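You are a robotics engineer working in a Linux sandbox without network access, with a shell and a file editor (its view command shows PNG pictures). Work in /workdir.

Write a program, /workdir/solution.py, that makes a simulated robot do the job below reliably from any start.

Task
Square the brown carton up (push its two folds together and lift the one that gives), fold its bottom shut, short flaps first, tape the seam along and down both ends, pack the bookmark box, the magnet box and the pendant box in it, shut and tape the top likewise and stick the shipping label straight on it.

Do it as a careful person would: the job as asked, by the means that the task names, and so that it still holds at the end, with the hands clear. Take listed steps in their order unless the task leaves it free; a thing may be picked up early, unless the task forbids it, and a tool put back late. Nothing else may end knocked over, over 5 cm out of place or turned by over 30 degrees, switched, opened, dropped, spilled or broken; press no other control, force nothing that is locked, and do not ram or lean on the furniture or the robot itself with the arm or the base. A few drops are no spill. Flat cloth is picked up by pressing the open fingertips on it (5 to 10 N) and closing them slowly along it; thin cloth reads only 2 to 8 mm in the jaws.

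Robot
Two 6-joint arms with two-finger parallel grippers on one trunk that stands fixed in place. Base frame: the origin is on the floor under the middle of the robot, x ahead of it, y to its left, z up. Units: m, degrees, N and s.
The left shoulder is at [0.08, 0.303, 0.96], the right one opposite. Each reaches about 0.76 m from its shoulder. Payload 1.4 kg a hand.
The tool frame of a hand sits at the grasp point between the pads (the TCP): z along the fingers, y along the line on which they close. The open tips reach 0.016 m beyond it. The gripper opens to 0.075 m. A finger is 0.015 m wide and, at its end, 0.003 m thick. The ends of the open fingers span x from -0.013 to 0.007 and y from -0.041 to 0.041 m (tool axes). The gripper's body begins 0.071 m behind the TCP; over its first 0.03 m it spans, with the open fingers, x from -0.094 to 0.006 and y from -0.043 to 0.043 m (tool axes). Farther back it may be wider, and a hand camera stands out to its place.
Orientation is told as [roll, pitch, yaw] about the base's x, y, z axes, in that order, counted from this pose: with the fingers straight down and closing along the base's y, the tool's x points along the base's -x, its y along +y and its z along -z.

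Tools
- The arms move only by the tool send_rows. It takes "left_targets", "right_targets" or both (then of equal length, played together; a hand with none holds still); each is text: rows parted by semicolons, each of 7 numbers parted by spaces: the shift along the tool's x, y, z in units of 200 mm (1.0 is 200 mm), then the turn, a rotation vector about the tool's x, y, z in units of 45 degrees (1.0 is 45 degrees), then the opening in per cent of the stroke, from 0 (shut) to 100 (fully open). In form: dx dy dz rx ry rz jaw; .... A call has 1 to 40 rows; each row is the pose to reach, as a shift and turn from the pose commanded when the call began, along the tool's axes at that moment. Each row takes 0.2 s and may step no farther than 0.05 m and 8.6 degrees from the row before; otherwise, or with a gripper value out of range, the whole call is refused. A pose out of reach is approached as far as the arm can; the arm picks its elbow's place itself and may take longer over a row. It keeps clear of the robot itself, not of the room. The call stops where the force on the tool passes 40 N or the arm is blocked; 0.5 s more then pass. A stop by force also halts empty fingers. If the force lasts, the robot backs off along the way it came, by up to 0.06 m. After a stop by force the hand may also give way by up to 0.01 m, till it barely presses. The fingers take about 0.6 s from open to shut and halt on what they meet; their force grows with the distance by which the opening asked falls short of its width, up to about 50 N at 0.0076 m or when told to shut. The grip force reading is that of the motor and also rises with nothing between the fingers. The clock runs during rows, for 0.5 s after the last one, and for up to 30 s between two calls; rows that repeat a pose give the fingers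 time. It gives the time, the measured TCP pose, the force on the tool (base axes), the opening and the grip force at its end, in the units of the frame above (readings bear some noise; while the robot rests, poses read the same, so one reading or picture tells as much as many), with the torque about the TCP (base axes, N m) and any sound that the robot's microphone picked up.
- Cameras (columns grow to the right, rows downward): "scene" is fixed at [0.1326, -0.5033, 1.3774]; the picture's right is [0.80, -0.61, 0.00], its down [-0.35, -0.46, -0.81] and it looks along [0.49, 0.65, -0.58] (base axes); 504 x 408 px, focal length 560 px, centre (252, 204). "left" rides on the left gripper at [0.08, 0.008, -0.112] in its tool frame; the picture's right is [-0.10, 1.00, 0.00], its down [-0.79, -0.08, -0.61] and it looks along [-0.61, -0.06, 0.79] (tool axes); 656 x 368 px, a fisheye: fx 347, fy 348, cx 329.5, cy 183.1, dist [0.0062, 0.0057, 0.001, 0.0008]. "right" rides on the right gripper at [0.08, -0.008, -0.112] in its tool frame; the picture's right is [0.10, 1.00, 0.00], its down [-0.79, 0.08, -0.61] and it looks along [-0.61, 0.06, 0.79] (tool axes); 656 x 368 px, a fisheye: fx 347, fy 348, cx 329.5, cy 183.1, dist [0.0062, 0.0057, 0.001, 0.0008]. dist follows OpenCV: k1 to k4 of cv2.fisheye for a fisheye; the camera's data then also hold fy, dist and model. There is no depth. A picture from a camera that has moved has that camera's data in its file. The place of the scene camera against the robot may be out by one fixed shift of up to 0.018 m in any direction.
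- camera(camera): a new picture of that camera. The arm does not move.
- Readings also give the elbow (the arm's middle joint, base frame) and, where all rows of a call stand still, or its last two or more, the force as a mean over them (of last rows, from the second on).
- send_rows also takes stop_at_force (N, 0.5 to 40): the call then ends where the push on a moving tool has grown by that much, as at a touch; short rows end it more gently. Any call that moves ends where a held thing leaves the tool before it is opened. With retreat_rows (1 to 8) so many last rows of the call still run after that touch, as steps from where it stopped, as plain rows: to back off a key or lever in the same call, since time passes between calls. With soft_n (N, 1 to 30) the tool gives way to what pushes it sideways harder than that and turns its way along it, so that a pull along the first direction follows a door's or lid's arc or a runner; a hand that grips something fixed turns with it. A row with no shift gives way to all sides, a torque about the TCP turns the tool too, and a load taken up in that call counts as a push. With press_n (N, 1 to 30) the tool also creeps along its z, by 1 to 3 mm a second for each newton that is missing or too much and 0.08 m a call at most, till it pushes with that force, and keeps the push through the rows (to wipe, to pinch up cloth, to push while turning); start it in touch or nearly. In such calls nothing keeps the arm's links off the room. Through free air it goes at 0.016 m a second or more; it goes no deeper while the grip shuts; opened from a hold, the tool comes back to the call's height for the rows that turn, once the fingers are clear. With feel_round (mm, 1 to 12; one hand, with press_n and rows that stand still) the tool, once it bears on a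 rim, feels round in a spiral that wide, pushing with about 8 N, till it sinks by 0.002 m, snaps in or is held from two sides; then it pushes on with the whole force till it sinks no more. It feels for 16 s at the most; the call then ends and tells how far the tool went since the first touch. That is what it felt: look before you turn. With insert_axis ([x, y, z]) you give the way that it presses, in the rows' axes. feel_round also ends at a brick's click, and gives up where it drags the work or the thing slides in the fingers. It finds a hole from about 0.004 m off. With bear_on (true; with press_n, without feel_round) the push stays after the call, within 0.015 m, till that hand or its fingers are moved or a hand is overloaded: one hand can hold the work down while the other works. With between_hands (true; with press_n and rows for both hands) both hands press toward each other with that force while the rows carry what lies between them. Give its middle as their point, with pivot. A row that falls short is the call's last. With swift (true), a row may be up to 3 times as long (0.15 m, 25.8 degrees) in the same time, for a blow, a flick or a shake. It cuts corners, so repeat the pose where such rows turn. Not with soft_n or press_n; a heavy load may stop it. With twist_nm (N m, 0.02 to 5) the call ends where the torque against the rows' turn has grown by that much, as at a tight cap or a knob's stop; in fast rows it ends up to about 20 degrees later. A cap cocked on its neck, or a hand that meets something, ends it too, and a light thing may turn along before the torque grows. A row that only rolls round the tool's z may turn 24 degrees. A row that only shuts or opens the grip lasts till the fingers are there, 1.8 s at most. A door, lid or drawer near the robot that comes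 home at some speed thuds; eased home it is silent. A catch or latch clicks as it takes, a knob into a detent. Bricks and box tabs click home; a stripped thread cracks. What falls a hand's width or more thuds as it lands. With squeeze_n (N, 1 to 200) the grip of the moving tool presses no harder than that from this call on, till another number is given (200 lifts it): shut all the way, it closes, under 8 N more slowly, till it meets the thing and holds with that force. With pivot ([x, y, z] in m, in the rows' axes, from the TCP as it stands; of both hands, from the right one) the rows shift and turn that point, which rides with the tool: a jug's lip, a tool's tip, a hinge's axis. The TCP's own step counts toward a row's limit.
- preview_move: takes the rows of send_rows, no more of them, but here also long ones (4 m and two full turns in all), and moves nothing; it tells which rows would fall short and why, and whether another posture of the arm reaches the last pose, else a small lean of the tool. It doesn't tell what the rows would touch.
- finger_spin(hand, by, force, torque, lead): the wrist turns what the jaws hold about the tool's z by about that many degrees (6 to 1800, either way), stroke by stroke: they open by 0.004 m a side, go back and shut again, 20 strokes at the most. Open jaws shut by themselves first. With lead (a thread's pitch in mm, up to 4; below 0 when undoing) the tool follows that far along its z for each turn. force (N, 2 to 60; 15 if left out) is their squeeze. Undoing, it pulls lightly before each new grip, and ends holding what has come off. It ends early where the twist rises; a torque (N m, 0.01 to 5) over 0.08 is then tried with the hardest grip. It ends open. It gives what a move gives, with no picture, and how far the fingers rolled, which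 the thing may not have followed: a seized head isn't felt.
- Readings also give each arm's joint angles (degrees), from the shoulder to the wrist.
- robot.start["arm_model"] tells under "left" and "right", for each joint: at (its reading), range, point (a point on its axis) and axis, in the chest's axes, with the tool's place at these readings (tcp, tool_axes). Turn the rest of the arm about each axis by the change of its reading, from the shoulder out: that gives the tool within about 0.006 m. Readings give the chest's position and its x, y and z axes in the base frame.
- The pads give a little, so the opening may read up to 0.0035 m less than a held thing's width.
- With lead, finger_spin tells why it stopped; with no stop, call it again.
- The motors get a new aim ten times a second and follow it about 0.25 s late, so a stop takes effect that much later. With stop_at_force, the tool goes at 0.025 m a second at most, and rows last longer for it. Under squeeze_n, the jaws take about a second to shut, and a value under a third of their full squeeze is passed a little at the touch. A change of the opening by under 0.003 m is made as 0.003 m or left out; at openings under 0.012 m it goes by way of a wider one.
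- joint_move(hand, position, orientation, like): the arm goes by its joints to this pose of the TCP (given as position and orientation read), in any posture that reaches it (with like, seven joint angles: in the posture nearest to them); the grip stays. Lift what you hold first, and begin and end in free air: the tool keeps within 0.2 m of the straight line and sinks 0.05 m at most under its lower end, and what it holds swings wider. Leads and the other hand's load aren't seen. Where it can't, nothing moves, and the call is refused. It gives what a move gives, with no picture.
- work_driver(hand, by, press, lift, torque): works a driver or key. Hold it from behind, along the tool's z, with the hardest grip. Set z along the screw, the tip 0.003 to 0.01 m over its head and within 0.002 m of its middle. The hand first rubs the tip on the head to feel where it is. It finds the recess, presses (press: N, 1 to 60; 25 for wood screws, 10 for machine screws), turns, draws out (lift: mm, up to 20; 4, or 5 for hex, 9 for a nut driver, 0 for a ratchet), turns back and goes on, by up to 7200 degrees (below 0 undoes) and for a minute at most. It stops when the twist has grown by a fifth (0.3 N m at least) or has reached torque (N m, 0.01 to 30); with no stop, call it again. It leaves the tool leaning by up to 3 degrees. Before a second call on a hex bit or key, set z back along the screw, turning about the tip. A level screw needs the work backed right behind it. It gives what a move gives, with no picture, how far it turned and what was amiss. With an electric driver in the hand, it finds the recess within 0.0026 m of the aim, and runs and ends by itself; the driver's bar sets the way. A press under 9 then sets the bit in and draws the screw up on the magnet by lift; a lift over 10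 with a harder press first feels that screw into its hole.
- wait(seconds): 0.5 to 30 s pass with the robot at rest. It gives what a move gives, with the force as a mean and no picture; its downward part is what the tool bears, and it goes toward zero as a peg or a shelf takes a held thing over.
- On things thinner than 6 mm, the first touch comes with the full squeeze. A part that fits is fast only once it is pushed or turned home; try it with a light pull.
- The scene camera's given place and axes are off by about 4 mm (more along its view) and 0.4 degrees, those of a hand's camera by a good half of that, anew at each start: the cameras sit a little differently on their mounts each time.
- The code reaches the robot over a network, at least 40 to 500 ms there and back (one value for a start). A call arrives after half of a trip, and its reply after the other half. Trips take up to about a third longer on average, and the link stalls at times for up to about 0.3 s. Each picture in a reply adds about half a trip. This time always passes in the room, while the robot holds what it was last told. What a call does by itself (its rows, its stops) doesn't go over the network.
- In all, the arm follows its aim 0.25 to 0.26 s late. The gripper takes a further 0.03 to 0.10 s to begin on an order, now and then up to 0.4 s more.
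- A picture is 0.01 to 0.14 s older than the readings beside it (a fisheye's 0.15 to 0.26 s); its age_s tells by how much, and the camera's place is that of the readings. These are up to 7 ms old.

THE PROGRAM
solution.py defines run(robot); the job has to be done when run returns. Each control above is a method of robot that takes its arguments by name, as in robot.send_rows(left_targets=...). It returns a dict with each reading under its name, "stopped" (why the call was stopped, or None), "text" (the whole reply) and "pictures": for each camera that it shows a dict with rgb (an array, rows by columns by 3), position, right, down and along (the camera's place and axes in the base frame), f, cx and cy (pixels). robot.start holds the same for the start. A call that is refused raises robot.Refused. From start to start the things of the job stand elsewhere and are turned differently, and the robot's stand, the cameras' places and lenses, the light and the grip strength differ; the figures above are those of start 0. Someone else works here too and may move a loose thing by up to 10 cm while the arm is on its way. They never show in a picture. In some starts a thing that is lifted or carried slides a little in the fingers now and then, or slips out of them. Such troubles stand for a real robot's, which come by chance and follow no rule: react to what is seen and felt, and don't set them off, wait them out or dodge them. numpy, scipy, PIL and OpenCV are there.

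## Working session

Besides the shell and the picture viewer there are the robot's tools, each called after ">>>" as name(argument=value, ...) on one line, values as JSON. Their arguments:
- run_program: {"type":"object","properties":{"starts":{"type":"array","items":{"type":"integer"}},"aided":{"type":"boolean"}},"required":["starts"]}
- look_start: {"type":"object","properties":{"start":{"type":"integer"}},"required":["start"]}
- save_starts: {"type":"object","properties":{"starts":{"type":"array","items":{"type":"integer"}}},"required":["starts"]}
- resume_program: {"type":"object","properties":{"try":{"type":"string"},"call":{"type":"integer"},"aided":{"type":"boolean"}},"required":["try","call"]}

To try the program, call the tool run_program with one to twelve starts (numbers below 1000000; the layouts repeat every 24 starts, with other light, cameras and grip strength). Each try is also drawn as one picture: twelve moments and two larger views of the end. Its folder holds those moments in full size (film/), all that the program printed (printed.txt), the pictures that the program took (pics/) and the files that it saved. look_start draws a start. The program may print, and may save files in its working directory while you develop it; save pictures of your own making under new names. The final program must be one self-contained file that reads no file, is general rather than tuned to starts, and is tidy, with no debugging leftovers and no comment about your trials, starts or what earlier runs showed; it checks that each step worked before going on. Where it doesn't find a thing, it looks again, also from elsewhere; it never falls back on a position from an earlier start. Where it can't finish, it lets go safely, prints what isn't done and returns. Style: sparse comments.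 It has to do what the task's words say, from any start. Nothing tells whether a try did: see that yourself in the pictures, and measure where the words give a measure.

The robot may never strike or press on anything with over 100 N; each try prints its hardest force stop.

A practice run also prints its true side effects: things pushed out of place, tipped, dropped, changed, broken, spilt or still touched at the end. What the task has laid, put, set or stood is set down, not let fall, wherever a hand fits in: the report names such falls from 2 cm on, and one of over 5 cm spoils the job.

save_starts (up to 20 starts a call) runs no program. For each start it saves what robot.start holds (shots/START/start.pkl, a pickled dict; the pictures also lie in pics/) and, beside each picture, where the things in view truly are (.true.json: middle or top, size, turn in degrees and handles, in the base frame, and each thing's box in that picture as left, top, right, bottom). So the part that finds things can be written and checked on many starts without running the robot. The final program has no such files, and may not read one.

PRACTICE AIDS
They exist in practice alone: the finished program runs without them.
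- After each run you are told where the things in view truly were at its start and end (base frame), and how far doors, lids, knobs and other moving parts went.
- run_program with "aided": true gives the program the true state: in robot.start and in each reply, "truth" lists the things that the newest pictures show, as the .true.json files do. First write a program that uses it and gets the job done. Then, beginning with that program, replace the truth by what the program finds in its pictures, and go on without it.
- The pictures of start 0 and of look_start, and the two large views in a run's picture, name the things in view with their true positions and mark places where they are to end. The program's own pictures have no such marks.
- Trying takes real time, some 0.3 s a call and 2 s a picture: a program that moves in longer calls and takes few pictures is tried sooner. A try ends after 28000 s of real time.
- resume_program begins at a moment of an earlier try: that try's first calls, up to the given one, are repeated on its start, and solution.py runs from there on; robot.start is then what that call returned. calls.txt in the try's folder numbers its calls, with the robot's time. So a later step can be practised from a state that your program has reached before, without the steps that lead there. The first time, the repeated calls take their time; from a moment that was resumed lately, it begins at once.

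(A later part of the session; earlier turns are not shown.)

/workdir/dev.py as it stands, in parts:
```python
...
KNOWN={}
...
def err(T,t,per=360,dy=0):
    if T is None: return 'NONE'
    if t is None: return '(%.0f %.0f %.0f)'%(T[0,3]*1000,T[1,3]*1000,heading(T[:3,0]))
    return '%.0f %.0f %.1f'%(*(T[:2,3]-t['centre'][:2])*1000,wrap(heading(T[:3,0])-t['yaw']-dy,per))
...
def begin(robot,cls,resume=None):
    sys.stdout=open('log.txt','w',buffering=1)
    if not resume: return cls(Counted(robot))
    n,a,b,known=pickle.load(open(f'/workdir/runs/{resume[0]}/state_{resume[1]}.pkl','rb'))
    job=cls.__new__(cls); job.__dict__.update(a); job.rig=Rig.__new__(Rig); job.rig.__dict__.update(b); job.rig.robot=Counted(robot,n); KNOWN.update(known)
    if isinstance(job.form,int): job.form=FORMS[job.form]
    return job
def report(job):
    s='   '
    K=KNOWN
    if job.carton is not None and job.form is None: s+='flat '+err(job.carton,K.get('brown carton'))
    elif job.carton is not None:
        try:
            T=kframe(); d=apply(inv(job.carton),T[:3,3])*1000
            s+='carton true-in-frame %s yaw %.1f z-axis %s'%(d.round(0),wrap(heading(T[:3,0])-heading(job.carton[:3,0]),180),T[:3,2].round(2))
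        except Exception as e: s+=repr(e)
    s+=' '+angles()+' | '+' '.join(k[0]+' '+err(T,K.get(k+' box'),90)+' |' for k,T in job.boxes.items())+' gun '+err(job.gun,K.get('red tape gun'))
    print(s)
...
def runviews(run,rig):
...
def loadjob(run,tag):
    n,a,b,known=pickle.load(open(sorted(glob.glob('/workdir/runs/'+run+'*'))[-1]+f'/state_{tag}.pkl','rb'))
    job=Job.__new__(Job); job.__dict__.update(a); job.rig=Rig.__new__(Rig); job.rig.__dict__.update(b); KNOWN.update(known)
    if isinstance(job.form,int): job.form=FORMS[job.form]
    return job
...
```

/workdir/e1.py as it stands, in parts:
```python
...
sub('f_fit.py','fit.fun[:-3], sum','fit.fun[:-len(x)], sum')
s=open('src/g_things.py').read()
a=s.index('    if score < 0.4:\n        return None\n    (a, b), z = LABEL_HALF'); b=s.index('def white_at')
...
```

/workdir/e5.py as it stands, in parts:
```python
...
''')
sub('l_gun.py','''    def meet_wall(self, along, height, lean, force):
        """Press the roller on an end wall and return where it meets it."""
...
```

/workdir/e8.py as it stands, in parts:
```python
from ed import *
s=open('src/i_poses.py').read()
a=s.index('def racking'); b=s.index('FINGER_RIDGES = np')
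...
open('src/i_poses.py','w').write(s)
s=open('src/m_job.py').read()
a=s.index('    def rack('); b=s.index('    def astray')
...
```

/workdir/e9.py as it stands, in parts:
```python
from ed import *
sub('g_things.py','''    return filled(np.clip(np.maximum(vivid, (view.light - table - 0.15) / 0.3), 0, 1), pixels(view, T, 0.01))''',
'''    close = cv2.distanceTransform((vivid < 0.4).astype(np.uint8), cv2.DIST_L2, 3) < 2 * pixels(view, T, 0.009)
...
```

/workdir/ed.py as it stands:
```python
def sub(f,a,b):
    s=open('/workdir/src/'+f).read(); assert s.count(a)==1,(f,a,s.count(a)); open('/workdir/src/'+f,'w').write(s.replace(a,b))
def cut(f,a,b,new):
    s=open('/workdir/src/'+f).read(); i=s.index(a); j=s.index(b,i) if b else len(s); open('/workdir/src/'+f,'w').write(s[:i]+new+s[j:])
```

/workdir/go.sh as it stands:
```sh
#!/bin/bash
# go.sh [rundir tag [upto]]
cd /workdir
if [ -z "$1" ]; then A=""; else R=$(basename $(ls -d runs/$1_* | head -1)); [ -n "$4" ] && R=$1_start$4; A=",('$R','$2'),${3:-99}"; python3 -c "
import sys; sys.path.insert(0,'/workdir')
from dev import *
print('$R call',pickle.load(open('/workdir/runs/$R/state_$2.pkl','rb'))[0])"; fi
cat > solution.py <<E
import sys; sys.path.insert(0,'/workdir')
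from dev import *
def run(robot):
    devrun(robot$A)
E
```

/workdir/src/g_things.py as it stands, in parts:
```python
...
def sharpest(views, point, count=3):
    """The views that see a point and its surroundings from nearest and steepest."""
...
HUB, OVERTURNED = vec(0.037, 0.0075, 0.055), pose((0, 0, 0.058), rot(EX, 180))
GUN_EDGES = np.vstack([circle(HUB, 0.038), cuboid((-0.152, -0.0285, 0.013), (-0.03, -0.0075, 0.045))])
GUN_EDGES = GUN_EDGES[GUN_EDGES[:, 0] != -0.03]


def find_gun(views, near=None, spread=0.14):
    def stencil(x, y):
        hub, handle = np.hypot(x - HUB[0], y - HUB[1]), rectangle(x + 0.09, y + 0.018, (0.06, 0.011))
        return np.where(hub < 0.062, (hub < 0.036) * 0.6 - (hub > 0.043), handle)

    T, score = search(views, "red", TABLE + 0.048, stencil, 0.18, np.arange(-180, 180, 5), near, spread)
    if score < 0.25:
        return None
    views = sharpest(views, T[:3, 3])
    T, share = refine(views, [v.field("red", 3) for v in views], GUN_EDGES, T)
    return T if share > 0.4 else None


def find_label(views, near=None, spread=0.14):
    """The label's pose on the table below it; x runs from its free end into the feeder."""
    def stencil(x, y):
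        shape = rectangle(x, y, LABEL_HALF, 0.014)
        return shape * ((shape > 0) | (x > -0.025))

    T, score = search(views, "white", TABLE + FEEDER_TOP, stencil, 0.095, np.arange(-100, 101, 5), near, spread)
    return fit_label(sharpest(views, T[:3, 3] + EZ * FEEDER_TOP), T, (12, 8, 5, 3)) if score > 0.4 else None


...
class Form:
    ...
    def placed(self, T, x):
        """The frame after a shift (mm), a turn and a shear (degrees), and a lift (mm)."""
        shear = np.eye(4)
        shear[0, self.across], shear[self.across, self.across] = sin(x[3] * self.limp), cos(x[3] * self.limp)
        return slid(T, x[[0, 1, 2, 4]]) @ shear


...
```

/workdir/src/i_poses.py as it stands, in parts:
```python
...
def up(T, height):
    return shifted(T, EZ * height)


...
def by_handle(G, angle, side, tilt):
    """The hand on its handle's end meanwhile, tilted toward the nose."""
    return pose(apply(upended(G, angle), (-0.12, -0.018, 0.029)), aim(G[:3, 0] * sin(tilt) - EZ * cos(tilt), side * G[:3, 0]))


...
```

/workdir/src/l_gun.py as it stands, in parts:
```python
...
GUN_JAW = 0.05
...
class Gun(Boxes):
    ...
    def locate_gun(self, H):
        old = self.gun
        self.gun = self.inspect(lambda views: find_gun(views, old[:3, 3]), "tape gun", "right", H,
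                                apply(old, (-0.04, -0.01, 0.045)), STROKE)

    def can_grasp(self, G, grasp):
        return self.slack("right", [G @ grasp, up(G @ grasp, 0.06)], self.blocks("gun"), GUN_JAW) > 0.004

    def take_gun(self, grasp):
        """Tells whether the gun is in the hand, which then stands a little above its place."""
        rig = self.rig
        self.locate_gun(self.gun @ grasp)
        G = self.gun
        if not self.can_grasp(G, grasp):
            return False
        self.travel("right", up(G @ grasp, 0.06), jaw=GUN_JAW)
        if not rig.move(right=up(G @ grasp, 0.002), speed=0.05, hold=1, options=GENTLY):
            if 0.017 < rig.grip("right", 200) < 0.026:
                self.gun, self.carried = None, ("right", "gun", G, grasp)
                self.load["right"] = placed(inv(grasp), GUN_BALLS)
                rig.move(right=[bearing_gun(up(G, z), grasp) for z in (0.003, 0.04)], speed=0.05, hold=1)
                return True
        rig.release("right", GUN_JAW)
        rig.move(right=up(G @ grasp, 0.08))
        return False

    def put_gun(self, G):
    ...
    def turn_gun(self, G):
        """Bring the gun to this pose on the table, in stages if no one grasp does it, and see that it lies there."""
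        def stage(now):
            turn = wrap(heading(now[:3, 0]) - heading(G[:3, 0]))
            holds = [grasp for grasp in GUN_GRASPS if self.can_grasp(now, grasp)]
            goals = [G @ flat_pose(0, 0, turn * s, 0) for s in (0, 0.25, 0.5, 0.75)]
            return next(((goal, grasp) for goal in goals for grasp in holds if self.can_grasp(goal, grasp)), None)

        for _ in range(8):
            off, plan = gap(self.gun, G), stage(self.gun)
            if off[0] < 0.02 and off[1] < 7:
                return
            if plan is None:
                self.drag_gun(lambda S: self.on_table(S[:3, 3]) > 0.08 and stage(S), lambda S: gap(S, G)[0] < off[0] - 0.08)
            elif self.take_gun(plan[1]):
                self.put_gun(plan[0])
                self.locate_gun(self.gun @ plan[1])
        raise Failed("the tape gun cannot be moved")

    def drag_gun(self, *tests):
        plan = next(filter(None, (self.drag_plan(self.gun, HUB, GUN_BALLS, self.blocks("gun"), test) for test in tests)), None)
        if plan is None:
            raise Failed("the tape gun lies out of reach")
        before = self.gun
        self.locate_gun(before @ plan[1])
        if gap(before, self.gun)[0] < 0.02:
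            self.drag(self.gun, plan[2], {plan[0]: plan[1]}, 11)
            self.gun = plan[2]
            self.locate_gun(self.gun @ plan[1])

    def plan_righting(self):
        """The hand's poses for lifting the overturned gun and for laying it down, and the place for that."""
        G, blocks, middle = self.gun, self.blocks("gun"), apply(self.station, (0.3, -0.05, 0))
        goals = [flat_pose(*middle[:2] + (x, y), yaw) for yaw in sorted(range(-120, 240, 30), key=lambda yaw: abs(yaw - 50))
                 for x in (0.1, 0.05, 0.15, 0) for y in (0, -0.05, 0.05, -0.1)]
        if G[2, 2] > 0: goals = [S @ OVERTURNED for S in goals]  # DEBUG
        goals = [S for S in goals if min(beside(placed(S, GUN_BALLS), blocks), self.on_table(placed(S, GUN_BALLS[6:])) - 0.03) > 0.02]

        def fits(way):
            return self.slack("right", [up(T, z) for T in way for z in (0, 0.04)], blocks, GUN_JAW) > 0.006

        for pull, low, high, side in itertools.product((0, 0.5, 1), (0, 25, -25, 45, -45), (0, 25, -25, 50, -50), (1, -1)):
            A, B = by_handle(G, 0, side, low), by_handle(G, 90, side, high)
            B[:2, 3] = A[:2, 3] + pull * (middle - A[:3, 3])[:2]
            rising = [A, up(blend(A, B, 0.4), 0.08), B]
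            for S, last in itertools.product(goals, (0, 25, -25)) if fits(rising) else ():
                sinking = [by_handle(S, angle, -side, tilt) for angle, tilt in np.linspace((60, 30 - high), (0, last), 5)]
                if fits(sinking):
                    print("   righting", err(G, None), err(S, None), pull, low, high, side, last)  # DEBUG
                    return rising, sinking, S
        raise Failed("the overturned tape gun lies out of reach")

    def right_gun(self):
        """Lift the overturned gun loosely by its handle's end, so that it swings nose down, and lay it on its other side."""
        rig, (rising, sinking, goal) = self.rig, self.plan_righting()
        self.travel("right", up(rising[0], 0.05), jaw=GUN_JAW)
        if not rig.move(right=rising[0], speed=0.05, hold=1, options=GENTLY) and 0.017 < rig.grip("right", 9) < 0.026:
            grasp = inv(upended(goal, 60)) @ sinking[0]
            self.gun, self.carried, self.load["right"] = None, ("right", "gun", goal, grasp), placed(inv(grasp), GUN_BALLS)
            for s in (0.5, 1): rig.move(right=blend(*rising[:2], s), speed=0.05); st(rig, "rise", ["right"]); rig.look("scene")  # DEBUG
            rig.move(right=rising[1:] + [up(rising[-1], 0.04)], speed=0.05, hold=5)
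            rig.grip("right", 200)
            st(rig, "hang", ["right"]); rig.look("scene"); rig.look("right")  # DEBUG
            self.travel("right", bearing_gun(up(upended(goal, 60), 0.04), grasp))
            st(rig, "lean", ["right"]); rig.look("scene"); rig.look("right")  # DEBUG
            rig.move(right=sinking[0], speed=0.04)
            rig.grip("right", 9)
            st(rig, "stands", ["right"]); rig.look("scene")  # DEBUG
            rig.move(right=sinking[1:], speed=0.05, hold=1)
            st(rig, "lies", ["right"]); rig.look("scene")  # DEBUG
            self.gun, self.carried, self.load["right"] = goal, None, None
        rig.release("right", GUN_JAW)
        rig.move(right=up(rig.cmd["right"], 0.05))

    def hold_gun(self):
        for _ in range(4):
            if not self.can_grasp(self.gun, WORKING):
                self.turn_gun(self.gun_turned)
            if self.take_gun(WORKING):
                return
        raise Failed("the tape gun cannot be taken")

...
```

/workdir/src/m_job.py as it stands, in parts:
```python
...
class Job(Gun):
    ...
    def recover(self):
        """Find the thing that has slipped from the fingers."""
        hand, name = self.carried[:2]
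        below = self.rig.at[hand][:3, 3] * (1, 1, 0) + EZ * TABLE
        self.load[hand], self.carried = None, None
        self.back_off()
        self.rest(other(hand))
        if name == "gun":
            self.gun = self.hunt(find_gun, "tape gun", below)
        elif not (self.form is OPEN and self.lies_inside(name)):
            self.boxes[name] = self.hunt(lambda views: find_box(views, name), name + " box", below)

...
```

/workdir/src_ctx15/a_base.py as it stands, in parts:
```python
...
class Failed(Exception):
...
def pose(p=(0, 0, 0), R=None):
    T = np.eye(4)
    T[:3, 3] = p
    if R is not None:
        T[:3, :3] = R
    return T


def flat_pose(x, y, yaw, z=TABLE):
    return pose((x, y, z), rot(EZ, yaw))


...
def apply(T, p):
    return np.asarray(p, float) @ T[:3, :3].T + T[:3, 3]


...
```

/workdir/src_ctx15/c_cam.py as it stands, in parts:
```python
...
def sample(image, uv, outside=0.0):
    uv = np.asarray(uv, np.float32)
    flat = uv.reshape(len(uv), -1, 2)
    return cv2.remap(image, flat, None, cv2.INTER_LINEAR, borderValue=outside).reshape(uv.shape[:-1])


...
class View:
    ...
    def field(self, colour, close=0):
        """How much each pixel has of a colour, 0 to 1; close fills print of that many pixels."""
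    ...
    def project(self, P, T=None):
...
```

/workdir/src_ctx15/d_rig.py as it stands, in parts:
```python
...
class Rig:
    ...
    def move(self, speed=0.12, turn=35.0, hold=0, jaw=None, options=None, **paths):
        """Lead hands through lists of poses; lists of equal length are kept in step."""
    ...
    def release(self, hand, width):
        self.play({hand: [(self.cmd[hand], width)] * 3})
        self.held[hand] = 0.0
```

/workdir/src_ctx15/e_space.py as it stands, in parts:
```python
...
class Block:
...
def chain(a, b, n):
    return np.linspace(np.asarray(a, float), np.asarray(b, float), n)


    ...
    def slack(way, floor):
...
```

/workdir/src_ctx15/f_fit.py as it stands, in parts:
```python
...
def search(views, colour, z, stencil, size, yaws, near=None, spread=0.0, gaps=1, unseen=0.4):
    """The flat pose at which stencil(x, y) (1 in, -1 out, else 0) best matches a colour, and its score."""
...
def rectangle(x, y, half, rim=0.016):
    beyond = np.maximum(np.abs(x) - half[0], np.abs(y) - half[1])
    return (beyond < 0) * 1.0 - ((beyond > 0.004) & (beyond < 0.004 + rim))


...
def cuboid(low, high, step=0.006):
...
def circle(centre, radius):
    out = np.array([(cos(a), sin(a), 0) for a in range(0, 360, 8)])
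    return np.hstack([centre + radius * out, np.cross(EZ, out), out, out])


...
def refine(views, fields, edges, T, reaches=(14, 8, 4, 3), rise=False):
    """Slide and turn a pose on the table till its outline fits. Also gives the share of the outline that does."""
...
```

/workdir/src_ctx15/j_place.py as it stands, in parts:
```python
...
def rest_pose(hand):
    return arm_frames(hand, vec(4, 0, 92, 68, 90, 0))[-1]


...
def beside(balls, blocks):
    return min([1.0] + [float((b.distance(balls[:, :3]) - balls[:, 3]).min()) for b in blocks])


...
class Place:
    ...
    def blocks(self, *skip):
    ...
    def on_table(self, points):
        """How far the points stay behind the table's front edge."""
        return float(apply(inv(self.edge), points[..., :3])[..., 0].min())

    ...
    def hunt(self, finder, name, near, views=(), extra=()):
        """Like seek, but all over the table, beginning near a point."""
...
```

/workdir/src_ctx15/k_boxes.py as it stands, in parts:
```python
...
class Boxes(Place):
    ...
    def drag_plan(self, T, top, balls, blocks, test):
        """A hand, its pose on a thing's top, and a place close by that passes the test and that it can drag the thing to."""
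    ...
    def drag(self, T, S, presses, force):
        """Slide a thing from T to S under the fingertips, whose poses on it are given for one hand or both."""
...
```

View /workdir/v/m.png

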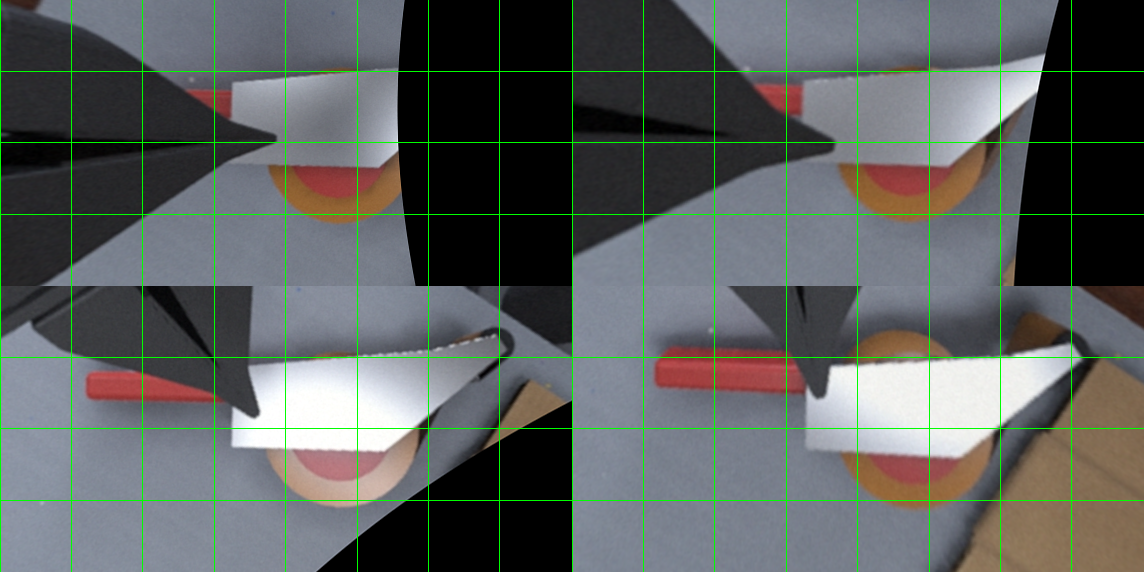

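```bash
cd /workdir && python3 - <<'E'
from ed import *
s=open('src/g_things.py').read()
a=s.index('def find_gun'); b=s.index('def find_label')
s=s[:a]+'''def spot_gun(views, near, spread, side, edges):
    def stencil(x, y):
        hub, handle = np.hypot(x - HUB[0], side * y - HUB[1]), rectangle(x + 0.09, side * y + 0.018, (0.06, 0.011))
        covered = (side < 0) & (y > -0.022)
        return np.where(hub < 0.062, ((hub < 0.036) & ~covered) * 0.6 - ((hub > 0.043) | covered), handle)

    T, score = search(views, "red", TABLE + (0.048 if side > 0 else 0.038), stencil, 0.18, np.arange(-180, 180, 5), near, spread)
    if score < 0.25:
        return None
    views = sharpest(views, T[:3, 3])
    T, share = refine(views, [v.field("red", 3) for v in views], edges, T)
    return T if share > 0.4 else None


def find_gun(views, near=None, spread=0.14):
    """The gun's pose. If it lies overturned, its plate hides all of the hub but a segment."""
    T = spot_gun(views, near, spread, 1, GUN_EDGES)
    if T is not None:
        return T
    T = spot_gun(views, near, spread, -1, OVERTURNED_EDGES)
    for view in views if T is not None else ():
        uv = view.project(apply(T, [chain((0.025, y, 0.052), (0.05, y, 0.052), 8) for y in (-0.034, 0)]))
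        segment, plate = sample(view.field("red", 3), uv).mean(1)
        if segment > 0.4 and plate < 0.1 and sample(view.hidden, uv, 1.0).max() < 0.01:
            return T @ OVERTURNED
    return None


'''+s[b:]
open('src/g_things.py','w').write(s)
sub('g_things.py','''GUN_EDGES = GUN_EDGES[GUN_EDGES[:, 0] != -0.03]
''','''GUN_EDGES = GUN_EDGES[GUN_EDGES[:, 0] != -0.03]
OVERTURNED_EDGES = np.vstack([circle(vec(0.037, -0.0075, 0.052), 0.038)[27:41], cuboid((-0.152, 0.0075, 0.003), (-0.045, 0.0285, 0.035))])
OVERTURNED_EDGES = OVERTURNED_EDGES[OVERTURNED_EDGES[:, 0] != -0.045]
''')
sub('i_poses.py','(-0.12, -0.018, 0.029)), aim','(-0.12, -0.018, 0.033)), aim')
sub('l_gun.py','''        if G[2, 2] > 0: goals = [S @ OVERTURNED for S in goals]  # DEBUG
''','')
sub('m_job.py','''            self.gun = self.hunt(find_gun, "tape gun", below)
''','''            self.gun = self.hunt(find_gun, "tape gun", below)
''')
s=open('src/l_gun.py').read()
import re
s=s.replace('''        rig, (rising, sinking, goal) = self.rig, self.plan_righting()
''','''        self.locate_gun(self.plan_righting()[0][0])
        if self.gun[2, 2] > 0:
            return
        rig, (rising, sinking, goal) = self.rig, self.plan_righting()
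''')
s=s.replace('''        for _ in range(8):
            off, plan = gap(self.gun, G), stage(self.gun)
''','''        for _ in range(8):
            if self.gun[2, 2] < 0:
                self.right_gun()
                continue
            off, plan = gap(self.gun, G), stage(self.gun)
''')
s=s.replace('''        return self.slack("right", [G @ grasp, up(G @ grasp, 0.06)], self.blocks("gun"), GUN_JAW) > 0.004''','''        return G[2, 2] > 0 and self.slack("right", [G @ grasp, up(G @ grasp, 0.06)], self.blocks("gun"), GUN_JAW) > 0.004''')
open('src/l_gun.py','w').write(s)
E
cat > t76.py <<'E'
from dev import *
j=loadjob('081_start44','flip'); V=dict(runviews('081_start44',j.rig))
K=('136_right','139_right','142_right','146_right')
for k in K: T=find_gun([V[k]]); print(k,err(T,None),None if T is None else T[2,2])
T=find_gun([V[k] for k in K]); print(err(T,None)); T=find_gun([V[k] for k in K[:2]]); print(err(T,None))
E
python3 t76.py
```

```text
136_right (475 -421 122) -1.0
139_right (474 -424 121) -1.0
142_right (474 -422 121) -1.0
146_right (472 -418 121) -1.0
(474 -422 121)
(474 -422 122)
```

```bash
cd /workdir && python3 - <<'E'
from ed import *
sub('l_gun.py','''        for pull, low, high, side in itertools.product((0, 0.5, 1), (0, 25, -25, 45, -45), (0, 25, -25, 50, -50), (1, -1)):
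            A, B = by_handle(G, 0, side, low), by_handle(G, 90, side, high)
''','''        tilts = (0, 25, -25, 50, -50)
        for turn, pull, low, high, side in itertools.product((0, -35, 35, -70, 70), (0, 0.5, 1), tilts, tilts, (1, -1)):
            A, B = by_handle(G, 0, side, low), by_handle(G @ flat_pose(0, 0, turn, 0), 90, side, high)
''')
sub('l_gun.py','''        rig.release("right", GUN_JAW)
        rig.move(right=up(rig.cmd["right"], 0.05))
''','''        rig.release("right", GUN_JAW)
        rig.move(right=up(rig.cmd["right"], 0.05))
        self.locate_gun(rig.cmd["right"])
''')
E
cat > t76.py <<'E'
from dev import *
j=loadjob('072_start44',5); blocks=j.blocks('gun')
rng=np.random.default_rng(0); t=time.time()
n=0
while n<40:
    G=flat_pose(rng.uniform(.35,.62),rng.uniform(-.6,-.35),rng.uniform(-180,180))@OVERTURNED
    if beside(placed(G,GUN_BALLS),blocks)<0.005 or j.on_table(G[:3,3])<0.04: continue
    n+=1; j.gun=G
    try: j.plan_righting()
    except Failed: print('fail',err(G,None))
print(time.time()-t)
E
python3 t76.py | grep -v righting
cat > solution.py <<'E'
import sys; sys.path.insert(0,'/workdir')
from dev import *
def test(job):
    job.gun=job.hunt(find_gun,'tape gun',vec(0.5,-0.45,0.74)); job.turn_gun(job.gun_turned); report(job); print(KNOWN.get('red tape gun'))
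def run(robot):
    job=begin(robot,Job,('081_start44','flip'))
    try: test(job)
    except Exception: traceback.print_exc(file=sys.stdout)
E
```

```text
fail (581 -592 83)
fail (545 -469 -68)
fail (590 -543 44)
fail (565 -542 -161)
fail (606 -485 93)
fail (602 -571 82)
fail (572 -480 -96)
fail (590 -544 -135)
7.811988353729248
```

>>> resume_program(try="081_start44", call=124, aided=true)

```text
start 44: the program ran to its end; ended at 293 s after 47 calls; force stops 0; side effects: none; picture: runs/082_start44/film.png
truly, at the start (base frame, m): bookmark box middle [0.432, 0.315, 0.751], turned 77.0 degrees; brown carton inside top [0.44, -0.005, 0.818], turned -90.0 degrees; magnet box middle [0.4, 0.18, 0.755], turned -6.0 degrees; pendant box middle [0.544, 0.267, 0.757], turned -76.0 degrees; shipping label middle [0.635, 0.21, 0.815], turned -90.0 degrees; brown carton front bottom flap middle [0.396, -0.005, 0.742], turned to 0.0 degrees (shut 90.0, open 0.0); brown carton left bottom flap middle [0.4, 0.03, 0.748], turned to 0.0 degrees (shut 90.0, open 0.0); brown carton back bottom flap middle [0.396, -0.155, 0.751], turned to 0.0 degrees (shut 90.0, open 0.0); brown carton right bottom flap middle [0.4, -0.19, 0.744], turned to -0.0 degrees (shut 90.0, open 0.0); brown carton left wall middle [0.485, 0.03, 0.748], turned to 2.0 degrees (shut 90.0, open 0.0); brown carton back wall middle [0.485, -0.155, 0.751], turned to 178.0 degrees (shut 90.0, open 0.0); brown carton right wall middle [0.485, -0.19, 0.744], turned to 2.0 degrees (shut 90.0, open 0.0); brown carton left top flap middle [0.57, 0.03, 0.748], turned to 0.0 degrees (shut 90.0, open 0.0); brown carton front top flap middle [0.574, -0.005, 0.742], turned to 0.0 degrees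 (shut 90.0, open 0.0); brown carton back top flap middle [0.574, -0.155, 0.751], turned to 0.0 degrees (shut 90.0, open 0.0); brown carton right top flap middle [0.57, -0.19, 0.744], turned to -0.0 degrees (shut 90.0, open 0.0)
truly, at the end (base frame, m): bookmark box middle [0.432, 0.315, 0.751], turned 77.0 degrees; brown carton inside top [0.44, -0.005, 0.818], turned -90.0 degrees; magnet box middle [0.4, 0.18, 0.755], turned -6.0 degrees; pendant box middle [0.544, 0.267, 0.757], turned -76.0 degrees; shipping label middle [0.635, 0.21, 0.815], turned -90.0 degrees; red tape gun middle [0.531, -0.431, 0.769], turned 49.0 degrees; brown carton right bottom flap middle [0.4, -0.19, 0.744], turned to -0.0 degrees (shut 90.0, open 0.0); brown carton right wall middle [0.485, -0.19, 0.744], turned to 2.0 degrees (shut 90.0, open 0.0); brown carton left bottom flap middle [0.4, 0.03, 0.748], turned to 0.0 degrees (shut 90.0, open 0.0); brown carton back wall middle [0.485, -0.155, 0.751], turned to 178.0 degrees (shut 90.0, open 0.0); brown carton back bottom flap middle [0.396, -0.155, 0.751], turned to 0.0 degrees (shut 90.0, open 0.0); brown carton left wall middle [0.485, 0.03, 0.748], turned to 2.0 degrees (shut 90.0, open 0.0); label feeder middle [0.661, 0.21, 0.777], turned -90.0 degrees; brown carton back top flap middle [0.574, -0.155, 0.751], turned to 0.0 degrees (shut 90.0, open 0.0); brown carton front bottom flap middle [0.396, -0.005, 0.742], turned to 0.0 degrees (shut 90.0, open 0.0); brown carton left top flap middle [0.57, 0.03, 0.748], turned to 0.0 degrees (shut 90.0, open 0.0)
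truly, parts that move: brown carton front bottom flap turns from 90 (shut) to 0 (open) degrees: 0 at the start, 0 to 0 on the way, 0 at the end; brown carton left bottom flap turns from 90 (shut) to 0 (open) degrees: 0 at the start, 0 to 0 on the way, 0 at the end; brown carton back bottom flap turns from 90 (shut) to 0 (open) degrees: 0 at the start, 0 to 0 on the way, 0 at the end; brown carton right bottom flap turns from 90 (shut) to 0 (open) degrees: -0 at the start, -0 to -0 on the way, -0 at the end; brown carton left wall turns from 90 (shut) to 0 (open) degrees: 2 at the start, 2 to 2 on the way, 2 at the end; brown carton back wall turns from 90 (shut) to 0 (open) degrees: 178 at the start, 178 to 178 on the way, 178 at the end; brown carton right wall turns from 90 (shut) to 0 (open) degrees: 2 at the start, 2 to 2 on the way, 2 at the end; brown carton left top flap turns from 90 (shut) to 0 (open) degrees: 0 at the start, 0 to 0 on the way, 0 at the end
```

```bash
cd /workdir && cat runs/082_start44/log.txt | cut -c1-220
```

```text
   righting (473 -420 121) (485 -431 30) 0 -25 -50 1 0
   righting (475 -419 122) (485 -431 30) 0 -25 -50 1 0
[#137 240s] rise | r p=[ 0.519 -0.528  0.847] e=[-4.  2. -7.] F=[ 1.  -0.1 -4.2] o=22.1
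[#139 243s] rise | r p=[ 0.519 -0.529  0.937] e=[-4.  1. -6.] F=[ 0.1  0.6 -3.7] o=22.1
[#142 249s] hang | r p=[ 0.519 -0.527  1.04 ] e=[ -4.   4. -10.] F=[ 1.4 -0.4 -3. ] o=21.9
[#145 253s] lean | r p=[ 0.532 -0.423  1.032] e=[ -3.   1. -14.] F=[ 1.1 -2.1 -3.4] o=21.9
[#149 258s] stands | r p=[ 0.535 -0.425  0.996] e=[ 3. -0.  6.] F=[-0.3 -0.4  0.5] o=22.1
[#151 265s] lies | r p=[ 0.397 -0.508  0.775] e=[ 6. -1.  2.] F=[-1.3 -0.5  3. ] o=22.1
   flat -6 -6 -1.0 lW=2 | b 3 -4 -0.9 | m -1 -6 -1.5 | p 1 -9 -1.7 | gun -17 -12 -1.6
{'name': 'red tape gun', 'centre': [0.531, -0.431, 0.769], 'size': [0.307, 0.125, 0.058], 'yaw': 49.0, 'tilt': 0, 'foot_top_z': [0.74, 0.798], 'handles': [[0.482, -0.512, 0.769]]}
```

```bash
cd /workdir && python3 - <<'E'
from ed import *
s=open('src/l_gun.py').read()
a=s.index('    def right_gun'); b=s.index('    def hold_gun')
s=s[:a]+'\n'.join(l for l in s[a:b].split('\n') if 'DEBUG' not in l)+s[b:]
open('src/l_gun.py','w').write(s)
sub('l_gun.py','''        plan = next(filter(None, (self.drag_plan(self.gun, HUB, GUN_BALLS, self.blocks("gun"), test) for test in tests)), None)
        if plan is None:
            raise Failed("the tape gun lies out of reach")
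        before = self.gun
        self.locate_gun(before @ plan[1])
        if gap(before, self.gun)[0] < 0.02:
            self.drag(self.gun, plan[2], {plan[0]: plan[1]}, 11)
            self.gun = plan[2]
            self.locate_gun(self.gun @ plan[1])
''','''        face = OVERTURNED if self.gun[2, 2] < 0 else np.eye(4)
        before, balls = self.gun @ face, placed(face, GUN_BALLS)
        plan = next(filter(None, (self.drag_plan(before, HUB, balls, self.blocks("gun"), test) for test in tests)), None)
        if plan is None:
            raise Failed("the tape gun lies out of reach")
        hand, press, goal = plan
        self.locate_gun(before @ press)
        if gap(before, self.gun @ face)[0] < 0.02:
            self.drag(self.gun @ face, goal, {hand: press}, 11)
            self.gun = goal @ face
            self.locate_gun(goal @ press)
''')
sub('l_gun.py','''        raise Failed("the overturned tape gun lies out of reach")
''','''        return None
''')
sub('l_gun.py','''        self.locate_gun(self.plan_righting()[0][0])
        if self.gun[2, 2] > 0:
            return
        rig, (rising, sinking, goal) = self.rig, self.plan_righting()
''','''        self.locate_gun(by_handle(self.gun_turned, 0, 1, 0))
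        if self.gun[2, 2] > 0:
            return
        plan, far = self.plan_righting(), gap(self.gun @ OVERTURNED, rest_pose("right"))[0]
        if plan is None:
            return self.drag_gun(lambda S: self.on_table(S[:3, 3]) > 0.08 and gap(S, rest_pose("right"))[0] < far - 0.04)
        rig, (rising, sinking, goal) = self.rig, plan
''')
E
./go.sh; python3 dry.py 3 | cut -c1-200
```

```text
 3 cpu 41 sim 853 calls 336 ok D (397 -84 -89)  (1, -24, 30, 0) 0.01863613091510604 [0. 0. 0.]
```

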